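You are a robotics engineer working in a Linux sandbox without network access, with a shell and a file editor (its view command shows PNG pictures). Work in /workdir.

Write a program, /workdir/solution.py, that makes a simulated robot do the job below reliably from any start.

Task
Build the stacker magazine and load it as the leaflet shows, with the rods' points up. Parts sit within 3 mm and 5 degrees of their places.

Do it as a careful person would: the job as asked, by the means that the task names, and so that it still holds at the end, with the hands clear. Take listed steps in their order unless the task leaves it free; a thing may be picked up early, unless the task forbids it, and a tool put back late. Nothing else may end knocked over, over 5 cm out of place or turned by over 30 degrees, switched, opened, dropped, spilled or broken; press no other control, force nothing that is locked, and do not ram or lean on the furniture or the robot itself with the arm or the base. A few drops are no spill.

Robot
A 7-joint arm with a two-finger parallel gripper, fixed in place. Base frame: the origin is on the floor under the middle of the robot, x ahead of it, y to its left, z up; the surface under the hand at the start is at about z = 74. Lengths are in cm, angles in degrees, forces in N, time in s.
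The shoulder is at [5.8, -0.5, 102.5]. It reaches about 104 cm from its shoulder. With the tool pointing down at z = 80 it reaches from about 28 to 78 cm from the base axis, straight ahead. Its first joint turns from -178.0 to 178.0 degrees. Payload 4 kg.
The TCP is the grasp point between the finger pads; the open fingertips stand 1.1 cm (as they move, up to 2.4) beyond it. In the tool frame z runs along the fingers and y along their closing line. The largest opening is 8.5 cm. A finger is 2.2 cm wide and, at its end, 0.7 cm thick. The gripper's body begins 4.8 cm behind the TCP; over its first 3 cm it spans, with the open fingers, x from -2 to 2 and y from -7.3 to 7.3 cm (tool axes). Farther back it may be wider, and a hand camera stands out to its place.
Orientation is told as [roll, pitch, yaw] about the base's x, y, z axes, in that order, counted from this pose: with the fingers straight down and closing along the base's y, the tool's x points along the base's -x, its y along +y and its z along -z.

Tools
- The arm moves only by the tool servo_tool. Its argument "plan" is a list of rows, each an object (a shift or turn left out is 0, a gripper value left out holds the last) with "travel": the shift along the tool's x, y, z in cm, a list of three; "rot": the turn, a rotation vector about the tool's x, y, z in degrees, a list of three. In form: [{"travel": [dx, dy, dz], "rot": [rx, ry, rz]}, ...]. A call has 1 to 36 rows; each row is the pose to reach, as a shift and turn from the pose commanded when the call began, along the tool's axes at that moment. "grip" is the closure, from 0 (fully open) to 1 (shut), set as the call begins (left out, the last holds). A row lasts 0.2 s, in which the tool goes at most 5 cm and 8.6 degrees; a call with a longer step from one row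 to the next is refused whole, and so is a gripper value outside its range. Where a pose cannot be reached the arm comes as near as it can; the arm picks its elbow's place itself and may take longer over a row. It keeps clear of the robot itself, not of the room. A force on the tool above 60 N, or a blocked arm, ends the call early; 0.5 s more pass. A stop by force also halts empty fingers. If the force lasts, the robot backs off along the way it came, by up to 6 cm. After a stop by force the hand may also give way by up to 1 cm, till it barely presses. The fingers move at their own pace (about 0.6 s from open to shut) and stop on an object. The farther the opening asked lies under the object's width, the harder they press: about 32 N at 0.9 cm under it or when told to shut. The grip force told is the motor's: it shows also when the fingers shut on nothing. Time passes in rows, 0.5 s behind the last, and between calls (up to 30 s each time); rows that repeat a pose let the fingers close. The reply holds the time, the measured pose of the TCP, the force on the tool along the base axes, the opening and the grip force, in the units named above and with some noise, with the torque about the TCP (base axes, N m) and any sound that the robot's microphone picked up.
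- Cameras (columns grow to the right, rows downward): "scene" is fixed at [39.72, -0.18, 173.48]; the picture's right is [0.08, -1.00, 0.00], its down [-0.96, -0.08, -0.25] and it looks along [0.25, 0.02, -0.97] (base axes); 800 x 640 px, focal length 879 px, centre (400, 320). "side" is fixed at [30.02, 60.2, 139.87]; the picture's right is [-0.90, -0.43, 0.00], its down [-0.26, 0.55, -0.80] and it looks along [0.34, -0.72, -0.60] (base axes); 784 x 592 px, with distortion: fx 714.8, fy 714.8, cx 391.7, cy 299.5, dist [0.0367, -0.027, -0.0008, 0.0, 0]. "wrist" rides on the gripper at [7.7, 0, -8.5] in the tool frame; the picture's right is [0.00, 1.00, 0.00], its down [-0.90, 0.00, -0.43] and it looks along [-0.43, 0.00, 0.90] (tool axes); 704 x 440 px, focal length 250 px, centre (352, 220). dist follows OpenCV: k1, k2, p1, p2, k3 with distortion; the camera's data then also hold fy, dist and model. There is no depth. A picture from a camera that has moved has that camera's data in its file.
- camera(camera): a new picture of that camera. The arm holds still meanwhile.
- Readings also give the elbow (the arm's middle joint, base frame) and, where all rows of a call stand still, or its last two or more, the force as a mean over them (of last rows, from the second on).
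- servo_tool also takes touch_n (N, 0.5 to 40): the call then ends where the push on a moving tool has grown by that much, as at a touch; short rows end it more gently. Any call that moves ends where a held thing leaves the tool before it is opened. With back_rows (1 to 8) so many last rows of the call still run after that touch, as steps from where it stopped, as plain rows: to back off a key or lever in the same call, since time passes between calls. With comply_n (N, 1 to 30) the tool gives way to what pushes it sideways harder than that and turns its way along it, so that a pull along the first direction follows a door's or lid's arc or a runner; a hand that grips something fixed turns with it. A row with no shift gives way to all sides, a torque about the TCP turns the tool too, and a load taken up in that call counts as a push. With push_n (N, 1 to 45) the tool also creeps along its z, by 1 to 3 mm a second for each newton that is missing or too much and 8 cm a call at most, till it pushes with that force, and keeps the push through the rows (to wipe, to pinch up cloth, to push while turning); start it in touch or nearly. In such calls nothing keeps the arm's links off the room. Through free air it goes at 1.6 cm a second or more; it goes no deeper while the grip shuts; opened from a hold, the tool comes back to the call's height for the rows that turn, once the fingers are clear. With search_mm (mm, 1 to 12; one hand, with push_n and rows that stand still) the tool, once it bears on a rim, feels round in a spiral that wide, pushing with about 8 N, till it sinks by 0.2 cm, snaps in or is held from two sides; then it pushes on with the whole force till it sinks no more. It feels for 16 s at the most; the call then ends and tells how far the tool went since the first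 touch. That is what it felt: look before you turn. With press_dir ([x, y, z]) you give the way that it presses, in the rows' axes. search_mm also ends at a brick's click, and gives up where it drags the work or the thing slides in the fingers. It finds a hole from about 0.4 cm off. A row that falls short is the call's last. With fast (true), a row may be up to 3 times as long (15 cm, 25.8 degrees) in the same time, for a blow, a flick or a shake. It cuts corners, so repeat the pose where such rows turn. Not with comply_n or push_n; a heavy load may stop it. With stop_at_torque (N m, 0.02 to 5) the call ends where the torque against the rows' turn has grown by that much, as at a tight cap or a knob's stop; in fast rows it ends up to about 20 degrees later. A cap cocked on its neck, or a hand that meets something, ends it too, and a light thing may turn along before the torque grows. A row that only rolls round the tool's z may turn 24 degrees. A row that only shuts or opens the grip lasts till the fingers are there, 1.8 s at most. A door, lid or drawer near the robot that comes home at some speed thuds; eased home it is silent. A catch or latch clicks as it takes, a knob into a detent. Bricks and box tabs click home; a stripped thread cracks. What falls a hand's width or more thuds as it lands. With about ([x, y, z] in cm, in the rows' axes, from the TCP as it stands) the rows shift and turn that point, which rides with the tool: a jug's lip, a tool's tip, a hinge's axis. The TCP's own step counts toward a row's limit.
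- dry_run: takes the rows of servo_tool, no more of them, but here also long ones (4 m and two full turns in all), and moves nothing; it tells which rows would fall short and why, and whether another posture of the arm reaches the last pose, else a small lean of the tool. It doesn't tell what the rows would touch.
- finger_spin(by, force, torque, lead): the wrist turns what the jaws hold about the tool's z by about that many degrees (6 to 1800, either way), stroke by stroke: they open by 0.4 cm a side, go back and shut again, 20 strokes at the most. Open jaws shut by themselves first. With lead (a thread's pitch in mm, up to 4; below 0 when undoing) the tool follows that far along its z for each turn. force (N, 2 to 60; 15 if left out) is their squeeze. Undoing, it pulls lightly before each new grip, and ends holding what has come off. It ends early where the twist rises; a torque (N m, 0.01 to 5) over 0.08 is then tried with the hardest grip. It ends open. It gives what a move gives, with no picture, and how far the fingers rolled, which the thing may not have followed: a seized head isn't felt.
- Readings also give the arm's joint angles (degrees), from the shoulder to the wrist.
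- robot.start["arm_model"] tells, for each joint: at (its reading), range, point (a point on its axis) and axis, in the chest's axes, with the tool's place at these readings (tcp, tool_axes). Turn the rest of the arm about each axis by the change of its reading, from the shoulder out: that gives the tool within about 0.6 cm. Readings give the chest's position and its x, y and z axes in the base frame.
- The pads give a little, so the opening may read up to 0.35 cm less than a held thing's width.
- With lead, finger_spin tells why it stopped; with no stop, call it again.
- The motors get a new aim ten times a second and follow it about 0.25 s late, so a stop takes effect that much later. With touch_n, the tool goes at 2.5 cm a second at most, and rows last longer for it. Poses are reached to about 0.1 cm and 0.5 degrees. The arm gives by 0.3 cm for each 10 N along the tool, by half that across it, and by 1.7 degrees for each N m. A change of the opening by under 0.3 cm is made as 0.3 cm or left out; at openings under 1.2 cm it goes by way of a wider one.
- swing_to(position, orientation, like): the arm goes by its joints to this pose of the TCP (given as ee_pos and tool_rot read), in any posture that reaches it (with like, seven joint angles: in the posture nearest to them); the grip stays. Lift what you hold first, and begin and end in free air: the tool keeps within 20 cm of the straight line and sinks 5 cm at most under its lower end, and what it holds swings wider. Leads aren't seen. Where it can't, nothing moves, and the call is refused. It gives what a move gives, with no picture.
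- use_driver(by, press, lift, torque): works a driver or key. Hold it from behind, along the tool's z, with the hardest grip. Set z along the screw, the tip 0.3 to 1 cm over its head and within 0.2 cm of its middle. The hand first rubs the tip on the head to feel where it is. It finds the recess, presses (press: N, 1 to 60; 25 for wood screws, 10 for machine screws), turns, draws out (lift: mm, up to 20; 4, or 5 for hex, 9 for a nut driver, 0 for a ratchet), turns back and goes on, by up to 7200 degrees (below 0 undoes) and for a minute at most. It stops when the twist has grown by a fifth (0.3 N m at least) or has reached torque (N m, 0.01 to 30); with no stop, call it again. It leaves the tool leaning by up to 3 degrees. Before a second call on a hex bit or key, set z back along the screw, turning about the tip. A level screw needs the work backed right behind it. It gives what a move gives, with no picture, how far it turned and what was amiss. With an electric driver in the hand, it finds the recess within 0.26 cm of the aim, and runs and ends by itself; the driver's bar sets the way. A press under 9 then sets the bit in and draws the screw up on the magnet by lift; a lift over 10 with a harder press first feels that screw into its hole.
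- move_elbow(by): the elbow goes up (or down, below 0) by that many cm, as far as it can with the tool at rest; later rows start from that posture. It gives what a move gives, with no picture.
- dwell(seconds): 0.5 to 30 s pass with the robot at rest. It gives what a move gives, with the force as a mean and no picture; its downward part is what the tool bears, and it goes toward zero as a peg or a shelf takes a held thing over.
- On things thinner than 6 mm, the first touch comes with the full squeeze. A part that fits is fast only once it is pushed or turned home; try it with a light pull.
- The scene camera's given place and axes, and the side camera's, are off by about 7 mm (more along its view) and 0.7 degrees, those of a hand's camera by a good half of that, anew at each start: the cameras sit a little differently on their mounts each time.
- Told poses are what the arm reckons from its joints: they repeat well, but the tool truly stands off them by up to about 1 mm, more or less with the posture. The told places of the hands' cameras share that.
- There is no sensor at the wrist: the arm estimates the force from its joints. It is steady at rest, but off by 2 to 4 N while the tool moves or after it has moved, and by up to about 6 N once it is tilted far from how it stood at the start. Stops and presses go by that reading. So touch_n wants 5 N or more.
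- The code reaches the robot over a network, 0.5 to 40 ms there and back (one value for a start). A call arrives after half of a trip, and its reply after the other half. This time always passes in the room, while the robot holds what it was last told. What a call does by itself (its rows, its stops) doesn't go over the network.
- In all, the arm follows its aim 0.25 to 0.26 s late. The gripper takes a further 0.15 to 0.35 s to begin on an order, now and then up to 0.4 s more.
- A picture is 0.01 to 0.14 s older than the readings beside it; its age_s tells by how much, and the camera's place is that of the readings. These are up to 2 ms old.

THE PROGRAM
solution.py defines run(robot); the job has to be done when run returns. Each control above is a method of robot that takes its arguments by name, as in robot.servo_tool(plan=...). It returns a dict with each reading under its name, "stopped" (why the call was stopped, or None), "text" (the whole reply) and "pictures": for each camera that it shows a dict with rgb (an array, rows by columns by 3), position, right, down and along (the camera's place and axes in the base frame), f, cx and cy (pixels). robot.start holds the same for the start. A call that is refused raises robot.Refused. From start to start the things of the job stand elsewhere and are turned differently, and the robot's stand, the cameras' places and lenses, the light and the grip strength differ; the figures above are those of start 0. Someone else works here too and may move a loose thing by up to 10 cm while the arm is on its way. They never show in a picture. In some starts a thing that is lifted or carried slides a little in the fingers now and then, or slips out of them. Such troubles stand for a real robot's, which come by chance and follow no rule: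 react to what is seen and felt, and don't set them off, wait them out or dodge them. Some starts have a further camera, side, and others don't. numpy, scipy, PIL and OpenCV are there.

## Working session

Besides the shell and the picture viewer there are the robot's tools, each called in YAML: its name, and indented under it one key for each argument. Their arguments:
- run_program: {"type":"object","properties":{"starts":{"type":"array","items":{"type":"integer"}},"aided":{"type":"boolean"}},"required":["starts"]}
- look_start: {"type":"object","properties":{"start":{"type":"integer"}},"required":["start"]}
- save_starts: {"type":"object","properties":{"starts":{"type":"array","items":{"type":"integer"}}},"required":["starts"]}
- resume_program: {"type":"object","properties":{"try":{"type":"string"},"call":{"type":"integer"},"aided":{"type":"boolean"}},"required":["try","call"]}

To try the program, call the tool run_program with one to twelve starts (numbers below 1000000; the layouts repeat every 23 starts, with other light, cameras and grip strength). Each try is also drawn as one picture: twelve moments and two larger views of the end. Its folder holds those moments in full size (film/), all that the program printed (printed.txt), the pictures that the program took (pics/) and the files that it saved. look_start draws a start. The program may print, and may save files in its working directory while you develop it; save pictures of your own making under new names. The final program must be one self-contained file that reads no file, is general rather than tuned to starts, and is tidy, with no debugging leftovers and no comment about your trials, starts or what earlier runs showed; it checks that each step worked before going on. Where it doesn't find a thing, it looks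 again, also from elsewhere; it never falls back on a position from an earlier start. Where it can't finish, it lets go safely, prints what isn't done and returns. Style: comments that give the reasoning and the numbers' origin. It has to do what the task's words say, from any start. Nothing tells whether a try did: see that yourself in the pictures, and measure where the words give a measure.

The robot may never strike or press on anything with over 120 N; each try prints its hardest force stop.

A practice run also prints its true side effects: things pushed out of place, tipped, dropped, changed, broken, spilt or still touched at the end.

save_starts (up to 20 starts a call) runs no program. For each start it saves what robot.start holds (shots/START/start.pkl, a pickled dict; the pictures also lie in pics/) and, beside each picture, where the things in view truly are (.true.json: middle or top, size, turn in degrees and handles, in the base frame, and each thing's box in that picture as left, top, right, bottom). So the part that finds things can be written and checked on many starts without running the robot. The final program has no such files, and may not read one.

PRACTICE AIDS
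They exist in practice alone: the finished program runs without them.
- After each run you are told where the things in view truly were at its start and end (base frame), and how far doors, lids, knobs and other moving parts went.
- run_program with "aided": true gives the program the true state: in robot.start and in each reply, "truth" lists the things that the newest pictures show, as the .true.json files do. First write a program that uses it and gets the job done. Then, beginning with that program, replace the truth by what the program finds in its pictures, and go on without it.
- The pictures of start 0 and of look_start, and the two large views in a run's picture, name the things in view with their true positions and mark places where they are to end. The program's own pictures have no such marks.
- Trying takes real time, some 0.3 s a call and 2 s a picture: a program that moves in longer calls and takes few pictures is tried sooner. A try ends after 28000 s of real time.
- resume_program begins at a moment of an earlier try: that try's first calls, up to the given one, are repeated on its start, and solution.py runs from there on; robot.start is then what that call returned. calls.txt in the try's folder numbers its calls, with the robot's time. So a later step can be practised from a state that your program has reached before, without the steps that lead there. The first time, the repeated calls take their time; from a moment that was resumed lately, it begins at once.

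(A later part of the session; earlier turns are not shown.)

```bash
cd /workdir && cat src/e_bench.py
```

```text
# --------------------------------------------------------------------------------------------
# What is where
# --------------------------------------------------------------------------------------------

TABLE_MIDDLE, TABLE_HALF = np.array([62.0, 3.0]), (34.0, 55.0)      # the arm's working area
STOCK = {ROD: 6, PLATE: 1, SLUG: 4, DISC: 2}
SEEN = 0.6          # a real rim has at least this share of it on edges, look-alikes have less


def looks(shape):
    """The shapes that a part may show when it is out of its holder."""
    return (FALLEN_ROD, STANDING_ROD) if shape is ROD else (shape,)


class Bench:
    """The things on the table, as last seen."""

    def __init__(self):
        self.z = TABLE_Z
        self.base = self.rack = None
        self.slots = []                     # the rod block's holes that have a rod
        self.loose = []
        self.ghosts = []                    # poses at which a closer look or a grip found nothing
        self.fitted = []                    # what is in the magazine, in the base's frame
        self.rests = self.leaflet = np.empty((0, 3))        # points over them
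        self.table = self.grid = None       # where the table is, on a 1 cm grid

    def things(self):
        blocks = [self.base, self.rack, *map(self.rod_in, self.slots)] if self.rack else [self.base]
        return blocks + self.loose + list(map(self.in_place, self.fitted))

    def levels(self, shape, dropped=False):
        """The heights of a thing's top when it lies flat.

        What was dropped may lie on any other thing, but only the plate on the rods' points.
        """
        floors = [self.z, self.z + REST_HEIGHT][:1 + (dropped or shape in (PLATE, DISC))]
        for thing in self.things() if dropped else []:
            top = thing.pose[2, 3]
            is_floor = thing.shape.height < ROD.height or shape is PLATE
            if is_floor and min(abs(top - floor) for floor in floors) > 0.3:
                floors.append(top)
        return [floor + shape.height for floor in floors]

    def search(self, shape, views, centre=TABLE_MIDDLE, half=TABLE_HALF, dropped=False):
        """The things of a shape that are not in their places yet, best first."""
        for view in views if dropped else []:
            self.hide_lookalikes(view)
        # A standing rod's point shows in some views only, so an average would lose it.
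        batches = [[view] for view in views] if shape is STANDING_ROD else [views]
        found = [recognise([guess], views, 0.8) for z, batch in product(self.levels(shape, dropped), batches)
                 for guess in spot(shape, batch, z, centre, half)]
        if dropped and shape is PLATE:      # leaning on the rods, it has its middle about 5.5 cm up
            found += [recognise([fit_patch(guess, views)], views, 0.8)
                      for guess in spot(shape, views, self.z + 5.5, centre, half, least=0.15)
                      if self.over_table(guess).any()]
        things = []
        for thing, support in sorted(found, key=lambda pair: -pair[1]):
            is_new = all(apart(thing.pose, other.pose) > min(3, shape.length) for other in things)
            if support > SEEN and is_new and self.is_possible(thing):
                things.append(thing)
        return [thing for thing in things if not self.in_magazine(thing)]

    def is_possible(self, thing):
        """Whether a thing can be like that: over the table, and lying or leaning on something.

        Between the rods a leaning part isn't seen well enough to be believed.
        """
        solids = self.solids()
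        under = solids[norm(solids[:, :2] - thing.pose[:2, 3], axis=1) < thing.shape.length / 2 + 0.5, 2]
        lowest = carry(thing.pose, thing.shape.hull())[:, 2].min()
        x, y, _ = abs(carry(inv(self.base.pose), place_of(thing.pose)))
        most_lean = 55 if thing.shape is PLATE else 40
        if thing.shape in (SLUG, DISC) and (x < 6 and y < 3 or not len(under)):
            most_lean = 12
        slack = 0.4 if thing.shape is STANDING_ROD else 1.5     # a lean leaves the height vague
        return (self.z - slack < lowest < under.max(initial=self.z) + slack
                and lean_of(thing.pose) < most_lean and self.over_table(thing).any())

    def refresh(self, thing, views):
        """Updates a thing's pose from the views; someone may have moved it by 10 cm. Tells if it was seen."""
        flat = [Thing(thing.shape, frame((*thing.pose[:2, 3], z), heading_of(thing.pose) * UP))
                for z in self.levels(thing.shape) if abs(z - thing.pose[2, 3]) < 0.6]
        found, support = recognise(flat + [thing], views)
        if support < SEEN + 0.1 or apart(found.pose, thing.pose) > 0.8:
            others = [other for other in self.loose if other is not thing and other.shape is thing.shape]
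            near = [new for new in self.search(thing.shape, views, place_of(thing.pose), 12)
                    if all(apart(new.pose, other.pose) > 3 for other in others)]
            if near:
                found = min(near, key=lambda new: apart(new.pose, thing.pose))
            elif support < SEEN:
                return False
        thing.pose = turned_like(found.pose, thing.pose)
        return True

    def in_magazine(self, thing):
        return any(part.shape is thing.shape and norm(place_of(self.in_place(part).pose) - place_of(thing.pose)) < 1.5
                   for part in self.fitted)

    def note_fitted(self, part):
        self.fitted.append(part)
        self.loose = [thing for thing in self.loose if not self.in_magazine(thing)]

    def missing(self, shape):
        """How many parts of a shape are not accounted for."""
        return STOCK[shape] - sum(thing.shape in (shape, *looks(shape)) for thing in self.things())

    def is_doubtful(self, thing):
        """Whether something has misled at that place before."""
        return any(apart(thing.pose, ghost) < 3 for ghost in self.ghosts)

    def is_lost(self, shape):
        return self.missing(shape) > 0 or any(thing.shape is shape and self.is_doubtful(thing) for thing in self.loose)

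    def take_stock(self, views):
        """Finds everything anew in views of the whole table."""
        green, _, self.grid = plan_view(views, "table", self.z, TABLE_MIDDLE, TABLE_HALF, 1.0)
        # The table goes on under the things, which are less than 15 cm wide.
        self.table = cv2.morphologyEx(np.float32(green > 0.5), cv2.MORPH_CLOSE, np.ones((15, 15)))
        for block in ("base", "rack"):
            known = getattr(self, block)
            for thing in self.search(BASE if block == "base" else RACK, views)[:1]:
                setattr(self, block, Thing(thing.shape, turned_like(thing.pose, known.pose)) if known else thing)
        self.slots = [slot for slot in RACK_HOLES if self.rack and self.is_filled(slot, views)]
        if not len(self.leaflet):
            self.leaflet = self.find_leaflet(views)
        self.loose = []
        for shape in (PLATE, SLUG, DISC):
            self.note_loose(shape, self.search(shape, views))
        self.rests = self.find_rests(views)
        for shape in STOCK:
            if self.missing(shape) > 0:
                self.note_loose(shape, [thing for look in looks(shape)
                                        for thing in self.search(look, views, dropped=True)])

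    def note_loose(self, shape, found):
        """Takes as many of the things found as there are parts missing; what has misled before comes last."""
        for thing in sorted(found, key=self.is_doubtful):
            is_known = any(other.shape is thing.shape and apart(other.pose, thing.pose) < 3 for other in self.loose)
            if self.missing(shape) > 0 and not is_known:
                self.loose.append(thing)

    def is_filled(self, slot, views):
        """An empty hole is at most a third as bright as the block round it, a rod's foot two thirds.

        A hole under a fallen rod looks filled too, until the fingers have found nothing there.
        """
        for view in views:
            hole, around = (view.pixels(carry(self.rack.pose, radius * ROD.rim()[1] + (*slot, 0)))
                            for radius in (0.3, 1.2))
            blue = view.smooth[..., 2]
            if (view.sample(view.clear, around).min() > 0.99
                    and np.median(view.sample(blue, hole)) < 0.46 * np.median(view.sample(blue, around))):
                return False
        return slot in self.slots or all(
            norm(place_of(ghost) - place_of(self.rod_in(slot).pose)) > 0.5 for ghost in self.ghosts)

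    def find_rests(self, views):
        wood, _, grid = plan_view(views, "wood", self.z + REST_HEIGHT, TABLE_MIDDLE, TABLE_HALF, 0.4)
        points = grid[wood > 0.5]
        # Where a disc's orange blends into the green, it passes for wood.
        for disc in (thing for thing in self.loose if thing.shape is DISC):
            points = points[norm(points[:, :2] - disc.pose[:2, 3], axis=1) > DISC.width / 2 + 0.8]
        return points - 0.3 * UP    # so that a fingertip just above a rest counts as clear

    def find_leaflet(self, views):
        """Points over the leaflet, which stands behind the base and leans away."""
        behind = place_of(self.base.pose) + (22, 0, 0)
        for foot in spot(LEAFLET, views, self.z, behind, (10, 20), least=0.3)[:1]:
            away = np.sign(foot.pose[0, 1])
            return carry(foot.pose, [(x, away * (z / np.tan(np.radians(LEAFLET_SLOPE)) - 2.5), z)
                                     for x in range(-24, 25) for z in range(28)])
        return np.empty((0, 3))

    def rod_in(self, slot):
        return Thing(ROD, self.rack.pose @ frame((*slot, ROD.height - RACK_HOLE_DEPTH)))

    def in_place(self, part):
        return Thing(part.shape, self.base.pose @ part.pose)

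    def hide_fitted(self, view, z):
        """Masks what stands in the magazine above a height."""
        for thing in map(self.in_place, self.fitted):
            if thing.pose[2, 3] > z + 0.1:
                view.hide(np.maximum(carry(thing.pose, thing.shape.hull()), (-np.inf, -np.inf, z)))

    def hide_lookalikes(self, view):
        """Masks the known rods' points and the leaflet's lines and dots, which pass for a dropped rod."""
        for rod in (thing for thing in self.things() if thing.shape is ROD):
            view.hide(carry(rod.pose, ROD.rim()[0]))
        if len(self.leaflet):
            view.hide(self.leaflet[self.leaflet[:, 2] > self.z + 1.5])

    def solids(self, but=None):
        others = [thing for thing in self.things() if not (but and np.allclose(thing.pose, but.pose))]
        return np.concatenate([self.rests, *map(solid, others)])

    def obstacles(self, but=None):
        return np.r_[self.solids(but), self.leaflet]

    def lies_free(self, thing):
        """Whether it lies flat on the table with nothing within 1.5 cm."""
        gaps = cKDTree(self.obstacles(but=thing)[:, :2]).query(carry(thing.pose, thing.shape.top())[:, :2])[0]
        is_flat = abs(thing.pose[2, 3] - self.z - thing.shape.height) < 0.05 and lean_of(thing.pose) < 1
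        return is_flat and gaps.min() > 1.5

    def over_table(self, thing):
        """Which points of a thing's hull are over the open table: not beyond its edge, nor on the leaflet."""
        return cKDTree(self.grid[self.table > 0][:, :2]).query(carry(thing.pose, thing.shape.hull())[:, :2])[0] < 1.2

    def free_places(self, shape):
        """Poses on the bare table where there is room for a part and an upright hand reaches it."""
        bare = self.table * np.float32(cKDTree(self.obstacles()[:, :2]).query(self.grid[..., :2])[0] > 1.0)
        margin = 3.0 if shape is FALLEN_ROD else 1.0        # a rod may roll a little
        places = []
        for heading in [0] if shape.round else range(0, 180, 30):
            fits = mean_over(footprint(shape, heading, 1.0, margin), bare) > 0.995
            places += [frame(point + shape.height * UP, heading * UP) for point in self.grid[::2, ::2][fits[::2, ::2]]
                       if in_reach(hand_at(point + 18 * UP, outwards(point)))]
        return places
```

```bash
cd /workdir && sed -n 1,290p src/f_job.py
```

```text
# --------------------------------------------------------------------------------------------
# The job
# --------------------------------------------------------------------------------------------

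# Three ways to see the whole table in four pictures from 35 cm: the hand's x, first y and heading.
SURVEYS = ((58, -30, -90), (55, -36, 90), (48, -22, -90))
# Views of the base from all sides tell the camera's mount from the base's place:
# shift from the base's middle, heading and pitch.
CALIBRATION = (((-1, 3), -90, 0), ((-11, 3), -90, 0), ((1, 0), 0, 20), ((-10, 0), 0, -15), ((-2, -3), 90, 0))
# A hole's chamfer takes a rod from 1 mm off, so these shifts cover 3 mm all round.
PROBES = [(0, 0)] + [(radius * np.cos(angle), radius * np.sin(angle)) for radius, places in ((0.14, 6), (0.28, 12))
                     for angle in np.linspace(0, 2 * np.pi, places, endpoint=False)]
ATTEMPTS = 10


def steps():
    """The leaflet's steps: each part with its place in the base's frame."""
    for x, y in sorted(BASE_HOLES, key=lambda hole: -hole[1]):
        yield Thing(ROD, frame((x, y, ROD.height - BASE_HOLE_DEPTH)))
    top = PLATE.height
    yield Thing(PLATE, frame((0, 0, top)))
    for shape in (SLUG, DISC, SLUG):
        top += shape.height
        for x in POCKETS:
            yield Thing(shape, frame((x, 0, top)))


class Job:
    def __init__(self, robot):
        self.arm = Arm(robot)
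        self.bench = Bench()
        self.surveys = cycle(SURVEYS)
        self.taken_at = None        # the hand's pose at the last grip

    # ---- looking round

    def look_round(self):
        """Four views of the table, each time from another side."""
        x, first, heading = next(self.surveys)
        views = []
        for y in sorted(first + 22 * np.arange(4), reverse=bool(self.arm.pose[1, 3] > 3)):
            self.arm.travel(hand_at((x, y, 100), heading))
            views.append(self.arm.look())
        return views

    def get_bearings(self):
        """Finds the base, calibrates the camera on it, and then finds the rest."""
        for _ in SURVEYS:
            try:
                self.arm.unwind()
                views = self.look_round()
                for guess in spot(BASE, views, TABLE_Z + BASE.height, TABLE_MIDDLE, TABLE_HALF):
                    _, base, support = calibrate(self.arm.mount, guess, views)
                    if support > 0.75:      # the leaflet's grey panels reach 0.6
                        self.measure_base(base, views)
                        self.bench.take_stock(views)
                        return
            except Mishap as mishap:
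                print(f"{mishap}; looking again")
        raise Unfinished("the base was not found")

    def measure_base(self, base, views):
        """Adds close views and a touch to the far views, for the base's pose and the camera's mount."""
        arm, bench, close = self.arm, self.bench, []
        for shift, heading, pitch in CALIBRATION:
            arm.travel(within_reach(hand_at(place_of(base.pose) + (*shift, 11), heading, pitch)))
            close.append(arm.look())
        # The pictures alone leave the height open by 2 mm.
        felt = self.feel_height(place_of(base.pose))
        if abs(felt - base.pose[2, 3]) < 0.6:
            base.pose = at_height(base.pose, felt)
        arm.mount, bench.base, _ = calibrate(arm.mount, base, views + close, z_slack=0.0)
        bench.z = bench.base.pose[2, 3] - BASE.height

    def feel_height(self, point):
        """Touches a top at about this point with the shut fingers, and tells how high it is."""
        arm = self.arm
        hand = hand_over(point) @ frame((0.6, 0, -fingertip(0.0)))      # a pitched hand touches with this corner
        arm.travel(raised(hand, 3.0))
        arm.open_to(0.0)
        if arm.lower(raised(hand, 0.7)) < 0.3:
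            arm.lower(raised(hand, -0.8), step=0.15, touch=7.0)
        felt = carry(arm.pose, corners(hand_blocks(0.0)))[:, 2].min() + 0.07      # the tips give by that much
        arm.move(raised(hand, 3.0))
        return felt

    # ---- choosing poses

    def best_seat(self, held, place, obstacles):
        """The cost and the hand's pose that put a held thing into a place."""
        hands = [seat @ inv(held.pose) for seat in seats(held.shape, place)]
        # It does no harm if the hand is stopped 3 mm short.
        costs = [awkwardness(raised(hand, 0.3), held, HANDLING[held.shape].leave, obstacles, self.bench.z)
                 for hand in hands]
        return min(costs), hands[np.argmin(costs)]

    def best_grip(self, thing, place=None):
        """The hand's pose in the thing's frame. If no grip allows to put it in its place, any that lifts it."""
        obstacles = self.bench.obstacles(but=thing)
        options = grip_options(thing, obstacles, self.bench.z)
        good = [grip for cost, grip in options[:40] if cost < options[0][0] + 1.5]
        for grip in good if place is not None else []:
            if self.best_seat(Thing(thing.shape, inv(grip)), place, obstacles)[0] < np.inf:
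                return grip
        return options[0][1] if options else None

    # ---- taking

    def choose(self, shape):
        """The part to take next, if possible one that the fingers get round.

        What was dropped comes first, since it may be in the way. Then the nearest, so that the
        way to the farther ones gets clear.
        """
        bench = self.bench
        things = [thing for thing in bench.loose if thing.shape in looks(shape)]
        if shape is ROD:
            things += sorted(map(bench.rod_in, bench.slots), key=lambda rod: norm(place_of(rod.pose) - SHOULDER))
        else:
            things.sort(key=lambda thing: (thing.pose[2, 3] < max(bench.levels(shape)) + 0.5,
                                           norm(place_of(thing.pose) - SHOULDER)))
        if not things:
            raise Mishap(f"no {shape.name} is in sight")
        return next((thing for thing in things if thing.shape in looks(ROD) or self.best_grip(thing) is not None),
                    things[0])

    def sight(self, thing, views):
        """Updates the pose of the thing that is to be taken, and tells by how far that changed it."""
        bench, before = self.bench, thing.pose
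        if thing.shape is ROD:
            slot = inv(bench.rack.pose) @ thing.pose
            seen = bench.refresh(bench.rack, views)
            thing.pose = bench.rack.pose @ slot
        else:
            seen = bench.refresh(thing, views)
        if not seen:
            bench.ghosts.append(before)
            raise Mishap(f"the {thing.shape.name} is not where it was")
        hull = thing.shape.hull()
        return norm(carry(thing.pose, hull) - carry(before, hull), axis=1).max()

    def reach_for(self, thing, place):
        """Brings the open fingers round a part, looking at it again on the way."""
        arm, shape = self.arm, thing.shape
        for _ in range(4):
            grip = self.best_grip(thing, place)
            arm.approach(hand_over(place_of(thing.pose)) if grip is None else thing.pose @ grip, thing)
            views = [arm.look()]
            if self.sight(thing, views) > 0.8:
                continue
            if grip is None:
                if shape is not ROD and self.best_grip(thing) is None:
                    self.nudge(thing)
                continue
            if shape is ROD:        # the hand is only just above its point already
                break
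            if arm.lower(raised(thing.pose @ grip, HANDLING[shape].depths[0] + 1.8)) > 0.5:
                raise Mishap("something is in the hand's way")
            views.append(arm.look())
            if self.sight(thing, views[1:]) < 0.8 and self.sight(thing, views) < 0.8:
                break
        else:
            raise Mishap(f"the {shape.name} is not seen well or can't be reached")
        hand = thing.pose @ grip
        arm.move(at_height(hand, arm.aim[2, 3]))
        if arm.lower(hand) > 0.3:
            raise Mishap(f"the fingers don't get round the {shape.name}")

    def nudge(self, thing):
        """Drags a part with the fingertips, just as far as there is room to grip it."""
        arm, bench = self.arm, self.bench
        obstacles = bench.obstacles(but=thing)
        for shifts in drags(thing.shape):
            stages = [Thing(thing.shape, thing.pose @ shift) for shift in shifts]
            overlaps = [overlap(stage, obstacles) for stage in stages]
            if (overlaps[-1] or max(overlaps) > 1.5 * overlaps[0]
                    or not bench.over_table(stages[-1]).all()
                    or not grip_options(stages[-1], obstacles, bench.z)):
                continue
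            for press in presses(thing.shape):
                if all(awkwardness(stage.pose @ press, None, 0.0, obstacles, bench.z) < np.inf for stage in stages):
                    arm.approach(thing.pose @ press, thing)
                    arm.open_to(0.0)
                    arm.lower(raised(thing.pose @ press, 1.0))
                    arm.lower(raised(thing.pose @ press, -0.5), step=0.15, touch=6.0)
                    # The pads grip far better than the table: 6 N are enough for the heaviest part.
                    arm.follow(at_height(stages[-1].pose @ press, arm.aim[2, 3]), 0.4, push_n=6.0)
                    arm.aim, thing.pose = arm.pose, stages[-1].pose
                    arm.rise()
                    arm.open_to(HANDLING[thing.shape].take)
                    return

    def examine(self, rod):
        """Finds a dropped rod from both its sides, and where a lying one's point is from straight above."""
        arm, bench = self.arm, self.bench
        obstacles = bench.obstacles(but=rod)
        for _ in range(3):
            before, views = rod.pose, []
            for aside in (-6, 6, 0):
                eye = carry(before, (0, aside, 0))
                lookout = lifted(hand_over(carry(frame(eye, outwards(eye) * UP), (-arm.mount[0, 3], 0, 3.6))))
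                if clearance(lookout, arm.opening, obstacles) > 0.5:
                    arm.travel(lookout)
                    views.append(arm.look())
            if views and rod.shape is STANDING_ROD:
                # So near, its point mirrors the hand and is dull. But its edge shows, on half its rim or more.
                point, support = fit(rod, views, (1, 1, 0.1, 0, 0, 0))
                if support < 0.45:
                    break
                rod.shape, rod.pose = ROD, point.pose
                return
            found = bench.search(rod.shape, views, place_of(before), 10, dropped=True) if views else []
            if not found:
                break
            nearest = min(found, key=lambda new: apart(new.pose, before))
            rod.pose = recognise([settled(nearest, obstacles, bench.z), nearest], views)[0].pose
            if apart(rod.pose, before) < 2.5:
                blunt = bluntness(rod, views[-1])
                rod.pose = rod.pose @ frame(turn=180 * UP * (blunt < 0))
                if abs(blunt) > 0.08 and bench.lies_free(rod) and self.can_stand_up(rod.pose, obstacles):
                    rod.shape = LAID_OUT_ROD
                return
        bench.ghosts.append(rod.pose)
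        raise Mishap("the dropped rod is not seen well")

    def can_stand_up(self, pose, obstacles):
        return bool(grip_options(Thing(LAID_OUT_ROD, pose), obstacles, self.bench.z))

    def reach_for_dropped(self, rod):
        """Brings the open fingers round a dropped rod; if it lies anyhow, down to what it lies on."""
        arm = self.arm
        self.examine(rod)
        if rod.shape is FALLEN_ROD and (self.best_grip(rod) is None or overlap(rod, self.bench.obstacles(but=rod))):
            self.nudge(rod)
            self.examine(rod)
        grip = self.best_grip(rod)
        if grip is None:
            raise Mishap("there is no room for the fingers round the dropped rod")
        hand = rod.pose @ grip
        arm.travel(raised(hand, HANDLING[rod.shape].depths[0] + 1.3))
        arm.lower(raised(hand, 1.5))
        if rod.shape is not FALLEN_ROD:
            arm.lower(hand, step=0.25)
        elif arm.lower(raised(hand, -0.6), step=0.15, touch=6.0) > 0.05:
            arm.move(raised(arm.aim, 0.15))
        rod.pose = arm.aim @ inv(grip)

    def take(self, part):
        """Grips a part of this kind, checks its width in the fingers, and lifts it."""
        arm, bench = self.arm, self.bench
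        thing = self.choose(part.shape)
        arm.rise()
        arm.open_to(HANDLING[thing.shape].take)
        if thing.shape in looks(ROD):
            self.reach_for_dropped(thing)
        else:
            self.reach_for(thing, bench.in_place(part).pose)
        self.taken_at = arm.aim
        arm.open_to(0.0)
        bench.slots = [slot for slot in bench.slots if not np.allclose(bench.rod_in(slot).pose, thing.pose)]
        bench.loose = [other for other in bench.loose if other is not thing]
        if abs(arm.opening - thing.shape.width) > 0.4:      # the pads give by up to 0.35 cm
            bench.ghosts.append(thing.pose)
            raise Mishap(f"the fingers did not shut on the {thing.shape.name}")
        arm.held = Thing(thing.shape, inv(arm.pose) @ thing.pose)
        if thing.shape is LAID_OUT_ROD:
            arm.held = Thing(ROD, inv(arm.aim) @ thing.pose @ ROD_IN_BAR)
        arm.held.pose[1, 3] = 0     # the pads have centred it
        arm.move(raised(arm.aim, 3.0), step=1.0)

    # ---- putting

    def check_hold(self, view):
        """Updates a flat part's pose in the hand, in case that it has slid. A rod is left to the touch."""
        held = self.arm.held
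        if held.shape is not ROD:
            # Only the plate is long enough to swing; in one view, a disc's bevel would pass for a lean.
            found, support = recognise([Thing(held.shape, view.hand @ held.pose)], [view],
                                       lean=8 if held.shape is PLATE else 0)
            if support > SEEN:
                held.pose = inv(view.hand) @ found.pose

    def line_up(self, hand):
        """Looks at the held thing and at the base, from above the seat or as near as both show."""
        arm, bench = self.arm, self.bench
        # A slug or a disc hides the base's one end, so the other has to be in the picture.
        # The plate hides all that is under it.
        middle = place_of(bench.base.pose) + 3 * hand[:3, 0]
        shifts = [(-11, 0, 0), (-6, 0, 22), (-14, 8, 22)]
```

```bash
cd /workdir && sed -n 290,540p src/f_job.py; cat src/z_dev.py; cat tmp/exp_plate.py tmp/rp.py tmp/mkexp.sh tmp/mkres.py tmp/sum.py; ls runs | tail -30
```

```text
        shifts = [(-11, 0, 0), (-6, 0, 22), (-14, 8, 22)]
        lookouts = [within_reach(lifted(placed(hand, middle + shift), arm.held)) for shift in shifts]
        if arm.held.shape is not PLATE:
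            lookouts.insert(0, hand if arm.held.shape is ROD else placed(hand, middle))
        for lookout in lookouts:
            arm.travel(lookout)
            view = arm.look()
            self.check_hold(view)
            view.hide(carry(view.hand @ arm.held.pose, arm.held.shape.hull()))
            bench.hide_fitted(view, bench.base.pose[2, 3])
            if bench.refresh(bench.base, [view]):
                return
        raise Mishap("the base is not where it was")

    def put(self, part):
        """Puts the held thing into its place. Tells False if it had to be set aside instead."""
        arm, bench = self.arm, self.bench

        def seat():
            return self.best_seat(arm.held, bench.base.pose @ part.pose, bench.obstacles())

        for _ in range(3):
            cost, hand = (np.inf, None) if arm.held.shape is FALLEN_ROD else seat()
            if cost < np.inf:
                self.line_up(hand)
                cost, hand = seat()
            if cost == np.inf:
                self.set_aside()
                return False
            arm.travel(hand)
            if self.insert(hand):
                arm.open_to(HANDLING[part.shape].leave)
                arm.rise()
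                return True
        raise Mishap(f"the {part.shape.name} does not go in")

    def sink(self, hand):
        """Lowers the held thing until it bears on something, and tells by how much the hand is short of a pose."""
        goal = raised(hand, -0.2)
        # A touch on a chamfer or on a rod's point passes; so go on as long as the thing sinks.
        before, gap = np.inf, self.arm.lower(goal, step=0.25)
        while 0.55 < gap < before - 0.15:
            before, gap = gap, self.arm.lower(goal, step=0.2)
        return gap - 0.2

    def insert(self, hand, depth=BASE_HOLE_DEPTH):
        """Lowers the held thing to its seat, and tells whether it got there."""
        arm = self.arm
        gap = self.sink(hand)
        if arm.held.shape is not ROD:
            return gap < 0.35
        # A rod that misses its hole stops short by the hole's depth. If it stops elsewhere, it is
        # in, and has slid down in the fingers by that much.
        if not -0.7 < gap - depth < 0.4:
            return gap < HANDLING[ROD].depths[0]

        def probe(shift, start):
            goal = frame((*shift, 0)) @ hand
            arm.move(at_height(arm.aim, hand[2, 3] + start))
            arm.move(raised(goal, start))
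            return self.sink(goal)

        # It may still be either. So its foot feels for the top beside the hole, and then for the
        # place where it sinks in from there.
        top = probe((0.7, 0), gap + depth + 0.4)
        return any(probe(shift, top + 0.4) < top - 1.1 for shift in PROBES)

    def set_aside(self):
        """Puts the held thing down where it is easy to take: a rod in its block, the rest on the table.

        If there is no such place, it goes back to where it was taken.
        """
        arm, bench, held = self.arm, self.bench, self.arm.held
        obstacles = bench.obstacles()
        if held.shape is ROD:
            places = [bench.rod_in(slot).pose for slot in RACK_HOLES if slot not in bench.slots]
        else:
            places = sorted(bench.free_places(held.shape), key=lambda place: apart(place, arm.aim))
        for place in places:
            cost, hand = self.best_seat(held, place, obstacles)
            if cost < np.inf and (held.shape is not FALLEN_ROD or self.can_stand_up(hand @ held.pose, obstacles)):
                break
        else:
            hand = self.taken_at
        arm.travel(hand)
        if held.shape is ROD:
            in_block = inv(bench.rack.pose) @ hand
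            bench.refresh(bench.rack, [arm.look()])
            hand = bench.rack.pose @ in_block
            arm.travel(hand)
            self.insert(hand, RACK_HOLE_DEPTH)
            bench.slots += [slot for slot in RACK_HOLES if apart(bench.rod_in(slot).pose, hand @ held.pose) < 1]
        else:
            arm.lower(raised(hand, 1.0))
            arm.lower(raised(hand, -0.5), step=0.2, touch=6.0)
            bench.loose.append(Thing(held.shape, hand @ held.pose))
        arm.open_to(HANDLING[held.shape].leave)
        arm.rise()

    def offset(self, part):
        """Looks for a flat part in its place, and tells how far it lies to one side; infinite if it isn't there."""
        arm, bench = self.arm, self.bench
        place = bench.in_place(part).pose
        above = place_of(place) + (19 if part.shape is PLATE else 9) * UP       # a plate may lean up from the rods
        for lookout in (arm.aim, hand_over(above, -90), hand_over(above, 90)):
            arm.travel(lookout)
            view = arm.look()
            bench.hide_fitted(view, place[2, 3])
            found, support = fit(Thing(part.shape, place), [view], (0.3, 0.3, 0.5, 0, 0, 0), 0.4)
            miss = place_of(inv(place) @ found.pose)
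            if support > 0.45 and norm(miss) < 0.6:
                return abs(miss[1])
        return np.inf

    def at_pocket(self, x, z):
        """The upright hand over a pocket, closing through the gaps between its rods; z counts from the base's top."""
        return min((self.bench.base.pose @ hand_at((x, 0, z), heading) for heading in (0, 180)),
                   key=lambda hand: abs(twist_of(hand)))

    def square_up(self, x):
        """Shuts the pads round a pocket's whole pile. Centring one part alone would drag the one under it."""
        arm, ways = self.arm, HANDLING[SLUG]
        hand = self.at_pocket(x, PLATE.height + SLUG.height - ways.depths[0] + fingertip(SLUG.width))
        arm.travel(within_reach(lifted(hand)))
        arm.open_to(ways.take)
        arm.move(at_height(hand, arm.aim[2, 3]))
        if arm.lower(hand) < 0.3:
            arm.open_to(0.0)
            arm.open_to(ways.leave)
        arm.rise()

    def settle(self, part, shaken):
        """Tells whether a part sits in its place, after squaring up the piles if need be.

        The rods give so much that a falling slug or disc can leave any part of a pile 4 mm to one side.
        """
        if part.shape is ROD:       # its point mirrors too much to be seen for sure
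            point = place_of(self.bench.in_place(part).pose)
            return abs(self.feel_height(point) - point[2]) < 0.5
        offset = self.offset(part)
        if part.shape is not PLATE and offset < np.inf and (shaken or offset > 0.2):
            for x in {other.pose[0, 3] for other in (*self.bench.fitted, part) if other.shape in (SLUG, DISC)}:
                self.square_up(x)
            offset = self.offset(part)
        return offset < 0.3

    # ---- the steps

    def add(self, part):
        """Fetches a part and fits it; after a mishap it looks round and tries again."""
        in_doubt = False
        for attempt in range(ATTEMPTS):
            try:
                if in_doubt and self.recover(part):
                    return
                in_doubt = False
                self.take(part)
                if self.put(part):
                    if self.settle(part, shaken=attempt > 0):
                        return
                    raise Mishap(f"the {part.shape.name} is not found in its place")
            except Mishap as mishap:
                print(f"{mishap}; looking again")
                in_doubt = True
        raise Unfinished(f"a {part.shape.name} could not be fitted")

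    def recover(self, part):
        """Finds out where everything is. Tells whether the part has ended in its place after all."""
        bench = self.bench
        over_magazine = apart(self.arm.pose, bench.base.pose) < 12
        self.withdraw()
        bench.take_stock(self.look_round())
        if self.settle(part, shaken=True):
            return True
        if part.shape in (SLUG, DISC) and (over_magazine or bench.is_lost(part.shape)):
            for x in POCKETS:
                self.clear_pocket(x)
            bench.take_stock(self.look_round())
            if self.settle(part, shaken=True):
                return True
        for _ in SURVEYS[1:]:       # a lost part has to be found, as it may be in the way
            if bench.is_lost(part.shape):
                bench.take_stock(self.look_round())
        return False

    def clear_pocket(self, x):
        """Shuts the fingers just over a pocket's pile, and takes out whatever leans there."""
        arm, base = self.arm, self.bench.base.pose
        pile = max(part.pose[2, 3] for part in self.bench.fitted
                   if part.shape is not ROD and abs(part.pose[0, 3] - x) < 3)
        tips = max(pile + 0.2, ROD.height - BASE_HOLE_DEPTH - 3.8)      # only so much of them fits between the rods
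        hand = self.at_pocket(x, tips + fingertip(0.0))
        above = within_reach(at_height(hand, CLEAR_Z + 5.5))            # a leaning slug is up to 5.4 cm tall
        arm.travel(above)
        arm.open_to(FULL_OPENING)
        arm.move(at_height(hand, base[2, 3] + pile + 7))
        arm.lower(hand)
        arm.open_to(0.0)
        arm.move(above, step=1.0)
        if arm.opening > 0.4:
            self.lay_flat()

    def lay_flat(self):
        """Puts a slug or a disc that is held anyhow on the table, and tips it over in case it stays on its edge."""
        arm, bench = self.arm, self.bench
        room = bench.free_places(replace(SLUG, length=14.0, width=14.0, height=0.0))
        spot = place_of(min(room, key=lambda place: apart(place, arm.aim), default=self.taken_at))
        hand = hand_at((*spot[:2], bench.z + fingertip(0.0)), outwards(spot))
        across = np.array((0, 1, 0) if arm.opening < 3 else (1, 0, 0))      # held by its faces, or by its rim
        arm.travel(at_height(hand, arm.aim[2, 3]))
        arm.lower(hand, step=0.3, touch=6.0)
        arm.open_to(min(arm.opening + 1.5, FULL_OPENING))
        start, end = (raised(hand, 3.7) @ frame(shift * across) for shift in (-4.0, 1.5))
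        arm.travel(start)
        arm.open_to(0.0)
        arm.move(start)
        arm.move(end, step=0.5)

    def let_go(self):
        """Empties the hand without dropping anything."""
        arm = self.arm
        if arm.held:
            with suppress(Mishap):      # it may slip out on the way
                self.set_aside()
        if arm.is_shut:
            arm.open_to(min(arm.opening + 1.5, FULL_OPENING))

    def withdraw(self):
        """Leaves the hand empty, open and well above everything."""
        self.let_go()
        self.arm.rise()
        self.arm.travel(within_reach(at_height(self.arm.aim, 100)))


def run(robot):
    job = Job(robot)
    to_do = list(steps())
    try:
        job.get_bearings()
        while to_do:
            job.add(to_do[0])
            job.bench.note_fitted(to_do.pop(0))
        print("The magazine is built and loaded.")
    except (Unfinished, Mishap, robot.Refused) as why:
        print(f"Stopped: {why}. Not fitted: {', '.join(part.shape.name for part in to_do)}.")
    with suppress(Mishap, robot.Refused):       # an arm that is stopped here stays where it is
        job.withdraw()

# ---- development wrapper
import pickle, time, traceback
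np.set_printoptions(suppress=True, precision=2, linewidth=170)
class Rec:
    def __init__(s, robot):
        s.r = robot; s.start = robot.start; s.Refused = robot.Refused; s.t = 0; s.truth = []
        s.log = [("start", {}, s.strip(robot.start))]
    def strip(s, rep):
        d = {k: v for k, v in rep.items() if k != "pictures"}
        d["pictures"] = {c: {k: v for k, v in p.items() if k != "rgb"} for c, p in (rep.get("pictures") or {}).items()}
        return d
    def __getattr__(s, n):
        def f(**kw):
            rep = getattr(s.r, n)(**kw); s.log.append((n, kw, s.strip(rep))); s.t = rep.get("t", s.t)
            if rep.get("truth") is not None and n == "camera": s.truth = rep["truth"]
            if rep.get("stopped") and "as much as was asked" not in rep["stopped"]: say("STOP", rep["stopped"][:170])
            return rep
        return f
REC = None
import builtins
OUT = open("log.txt", "w")
def say(*a): builtins.print(f"[{len(REC.log)-1:3d} {REC.t:4.0f}]" if REC else "", *a, file=OUT, flush=True)
def print(*a): builtins.print(f"[{len(REC.log)-1}]", *a); say("PRINT", *a)
def show(x):
    if isinstance(x, Thing): return f"{x.shape.name}@{show(x.pose)}"
    if isinstance(x, np.ndarray) and x.shape == (4, 4): return f"{place_of(x)}h{heading_of(x):.0f}l{lean_of(x):.1f}"
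    if isinstance(x, (tuple, list)): return "(" + ", ".join(map(show, x)) + ")"
    if isinstance(x, (float, np.floating)): return f"{x:.2f}"
    if isinstance(x, (View, Job, Arm, Bench)): return "."
    if isinstance(x, Shape): return x.name
    if isinstance(x, np.ndarray) and x.size > 9: return "."
    return str(x)
def trace(owner, name, post=None, args=True):
    old = getattr(owner, name, None) if owner else globals().get(name)
    if old is None: return
    def new(*a, **k):
        r = old(*a, **k)
        say(name, " ".join(s for s in map(show, a) if s.strip("(., )")) if args else "", "->", show(r), post(*a) if post else "")
        return r
    setattr(owner, name, new) if owner else globals().__setitem__(name, new)
_rec = recognise
def recognise(g, v, *a, **k):
    r = _rec(g, v, *a, **k); global LAST; LAST = r[1]; return r
def true_near(name, p):
    c = [t for t in REC.truth if t["name"].endswith(name.split()[-1])]
    if not c: return ""
    t = min(c, key=lambda t: norm(np.array(t["centre"]) - p))
    return f"TRUE {t['centre']} y{t['yaw']} t{t['tilt']}"
def held_truth(job, *a):
    h = job.arm.held; p = job.arm.pose @ h.pose @ frame((0, 0, -h.shape.height / 2))
    return f"held {show(h.pose)} mid {place_of(p)} " + true_near(h.shape.name, place_of(p))
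DROPS = {}; LAST_STEP = 99
_servo = Arm.servo
def servo(arm, poses, **o):
    """Practice only: lets a carried part go, to rehearse the recovery."""
    h = arm.held
    if h and not o and DROPS.get(h.shape.name) and len(poses) > 3:
        todo = DROPS[h.shape.name]
        is_lift = apart(poses[-1], arm.aim) < 1 and poses[-1][2, 3] > arm.aim[2, 3] + 3.5
        is_carry = apart(poses[-1], arm.aim) > 5 and len(poses) > 4
        if (is_lift if todo[0] == 2 else is_carry) and todo.pop(0):
            n = int(RNG.uniform(0.2, 1.0) * (len(poses) - 2))
            if n: _servo(arm, poses[:n])
            say("INJ", h.shape.name, place_of(arm.aim))
            arm.held = None; _servo(arm, poses[n:], grip=1 - (h.shape.width + 1) / 8.5); arm.held = h
            return _servo(arm, poses[-1:], grip=1)
    return _servo(arm, poses, **o)
Arm.servo = servo
_steps = steps
def steps(): return list(_steps())[:LAST_STEP]
def plan_drops(rng): return {}
trace(None, "calibrate", args=False)
trace(Job, "feel_height")
trace(Job, "get_bearings", lambda j: np.save("mount.npy", j.arm.mount))
trace(Bench, "take_stock", lambda b, v: str(len(b.slots)) + " slots " + str([b.missing(s) for s in STOCK]) + show([t for t in b.loose if t.shape is FALLEN_ROD or t.pose[2, 3] > 76.3]), args=False)
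trace(Bench, "refresh", lambda b, t, v: f"sup {LAST:.2f} " + true_near(t.shape.name, place_of(t.pose)))
trace(Job, "choose", args=False)
trace(None, "bluntness", args=False)
trace(Job, "examine", lambda j, r: true_near("rod", place_of(r.pose)))
trace(Job, "take", lambda j, p: f"w{j.arm.opening}", args=False)
trace(Job, "check_hold", held_truth)
trace(Job, "settle"); trace(Job, "offset"); trace(Job, "square_up"); trace(Arm, "unwind", lambda a: str(REC.log[-1][2]["joint angles"]))
trace(Job, "clear_pocket", lambda j, x: f"w{j.arm.opening}"); trace(Job, "set_aside"); trace(Job, "nudge")
trace(Job, "insert", lambda j, h: show(j.arm.pose))
_run = run
def run(robot):
    global REC, RNG, DROPS
    RNG = np.random.default_rng(int(np.asarray(robot.start["pictures"]["wrist"]["rgb"], int).sum())); DROPS = plan_drops(RNG)
    REC = Rec(robot); t0 = time.process_time()
    try: _run(REC)
    except Exception: print(traceback.format_exc())
    finally:
        pickle.dump(REC.log, open("calls.pkl", "wb")); say("cpu", time.process_time() - t0)

# drops the plate near the magazine, up to three times
_put = Job.put
LEFT = [3]
def plate_state(tag):
    say(tag, [(t["name"][-5:], t["centre"], t["yaw"], t["tilt"]) for t in REC.truth if t["name"][-5:] == "plate" or t["name"][-3:] == "rod" and t["tilt"] > 3])
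def put(job, part):
    arm, bench = job.arm, job.bench
    if part.shape is PLATE and LEFT[0]:
        LEFT[0] -= 1
        h = arm.held
        cost, hand = job.best_seat(h, bench.base.pose @ part.pose, bench.obstacles())
        if cost < np.inf:
            hand = placed(frame(turn=RNG.choice((0, 0, 1)) * RNG.uniform(-40, 40) * UP + RNG.uniform(-8, 8) * UP) @ hand, place_of(hand) + (RNG.uniform(-8, 4), RNG.uniform(-10, 10), 0))
            arm.travel(within_reach(lifted(hand, h)))
            say("INJ", h.shape.name, carry(inv(bench.base.pose), place_of(arm.aim @ h.pose)))
            arm.held = None; _servo(arm, [arm.aim] * 4, grip=1 - (h.shape.width + 1) / 8.5); _servo(arm, [raised(arm.aim, 1)] * 3)
            arm.look(); plate_state("STATE")
            arm.held = h; arm.opening = 0; _servo(arm, [arm.aim], grip=1 - 4.5 / 8.5)
    return _put(job, part)
Job.put = put
trace(Job, "look_round", lambda j: plate_state("NOW") or "", args=False)
LAST_STEP = 7
exec(open('/workdir/tmp/off.py').read())
import os
class Run:
    def __init__(s,name,cal=True):
        s.d='/workdir/runs/'+name; s.log=pickle.load(open(s.d+'/calls.pkl','rb')); s.shots=[i for i,l in enumerate(s.log) if l[0]=='camera']
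        st=s.log[0][2]; s.mount=told_mount({'pictures':st['pictures'],'rep':st})
        if os.path.exists(s.d+'/mount.npy'): s.mount=np.load(s.d+'/mount.npy')
        elif cal:
            V=[s.view(i) for i in s.shots[:9]]; g=spot(BASE,V[:4],76.6,TABLE_MIDDLE,TABLE_HALF)[0]; s.mount,s.base,r=calibrate(s.mount,g,V); np.save(s.d+'/mount.npy',s.mount)
    def rep(s,i):
        while 'ee_pos' not in s.log[i][2]: i-=1
        return s.log[i][2]
    def view(s,i):
        p=dict(s.log[i][2]['pictures']['wrist']); p['rgb']=cv2.imread(sorted(glob.glob(s.d+'/pics/*_wrist.png'))[-len(s.shots):][s.shots.index(i)])[...,::-1]
        r=s.rep(i); return View(p,hand_from(r),r['gripper_width'],s.mount)
    def truth(s,i): return s.log[i][2].get('truth') or []
def P(t): return f"{place_of(t.pose)} h{heading_of(t.pose):.1f} l{lean_of(t.pose):.1f}"
#!/bin/sh
cd /workdir; ./build.sh dev; cat $1 >> solution.py; python -m py_compile solution.py
"""mkres.py RUN NFITTED BODYFILE: builds a solution.py that resumes with the bench of that run."""
import sys,subprocess,numpy as np,re
run,n,body=sys.argv[1],int(sys.argv[2]),open(sys.argv[3]).read()
m=np.load(f'/workdir/runs/{run}/mount.npy')
b=re.findall(r'base@\[([^\]]*)\]h(-?\d+)',open(f'/workdir/runs/{run}/log.txt').read())[1]
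subprocess.run('cd /workdir; ./build.sh dev',shell=True)
open('/workdir/solution.py','a').write(f'''
def run(robot):
    global REC, RNG
    RNG = np.random.default_rng(1)
    REC = Rec(robot)
    try:
        job = Job.__new__(Job); job.bench = bench = Bench(); job.surveys = cycle(SURVEYS); job.taken_at = None
        job.arm = arm = Arm.__new__(Arm); arm.robot = REC; arm.held = None; arm.is_shut = False
        arm.read(robot.start); arm.aim = arm.pose; arm.mount = np.array({m.tolist()})
        np.save("mount.npy", arm.mount)
        bench.base = Thing(BASE, frame({[float(x) for x in b[0].split()]}, {b[1]} * UP)); bench.z = bench.base.pose[2, 3] - BASE.height
        todo = list(steps()); bench.fitted = todo[:{n}]; todo = todo[{n}:]
        body(job, arm, bench, todo)
    except Exception: print(traceback.format_exc())
    finally: pickle.dump(REC.log, open("calls.pkl", "wb"))
def near_truth(job):
    job.arm.look()
    print([(t["name"][-4:], np.round(carry(inv(job.bench.base.pose), t["centre"]), 1).tolist(), t["tilt"]) for t in REC.truth if t["name"][-4:] in ("slug", "disc") and norm(np.subtract(t["centre"], place_of(job.bench.base.pose))) < 13])
'''+body)
import sys,re,glob,pickle,numpy as np
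def vec(s): return np.array([float(x) for x in s.replace(',',' ').split()])
for d in sorted(glob.glob('/workdir/runs/'+sys.argv[1]+'*')):
    L=pickle.load(open(d+'/calls.pkl','rb')); out=[]; last=0
    for l in open(d+'/log.txt'):
        m=re.match(r'\[ *(\d+) +\d+\] (.*)',l)
        if not m: continue
        i,t=int(m[1]),m[2]
        m=re.match(r'check_hold +-> (None).*mid \[(.*?)\] TRUE \[(.*?)\] y\S+ t(\d+)',t)
        if m:
            e=vec(m[2])-vec(m[3])
            if np.linalg.norm(e[:2])>.25 or abs(e[2])>.3 or int(m[4])>2: out.append(f"[{i}] hold sup{m[1]} err{np.round(e,2)} tilt{m[4]}")
        m=re.match(r'refresh (.*?)@\[(.*?)\].*-> (\w+) sup (\S+)(?: TRUE \[(.*?)\])?',t)
        if m and (m[3]=='False' or m[5] and np.linalg.norm((vec(m[2])-vec(m[5]))[:2])>.35): out.append(f"[{i}] {t[:110]}")
        if t.startswith('insert'):
            if i-last>4 or 'False' in t: out.append(f"[{i}] insert calls {i-last} {'False' in t and 'FAILED' or ''}")
        if re.match('STOP|PRINT|set_aside|INJ|blunt|examine|nudge',t) or 'settle' in t and 'False' in t: out.append(f"[{i}] {t[:130]}")
        if t.startswith('cpu'): out.append(t[:8])
        last=i
    F=max(np.linalg.norm(r.get('contact_force',0)) for _,_,r in L)
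    print(d.split('/')[-1],f"maxF {F:.0f}",'; '.join(out))
034_start2001
034_start2004
034_start2009
034_start2010
035_start2001
035_start2004
035_start2009
035_start2010
036_start1024
036_start1031
036_start2004
036_start2009
037_start2990
037_start2991
037_start2992
037_start2995
037_start2999
037_start3001
037_start3002
037_start3003
037_start3006
037_start3010
037_start3011
037_start3012
038_start2004
038_start2991
038_start2995
038_start3006
038_start3010
038_start3011
```

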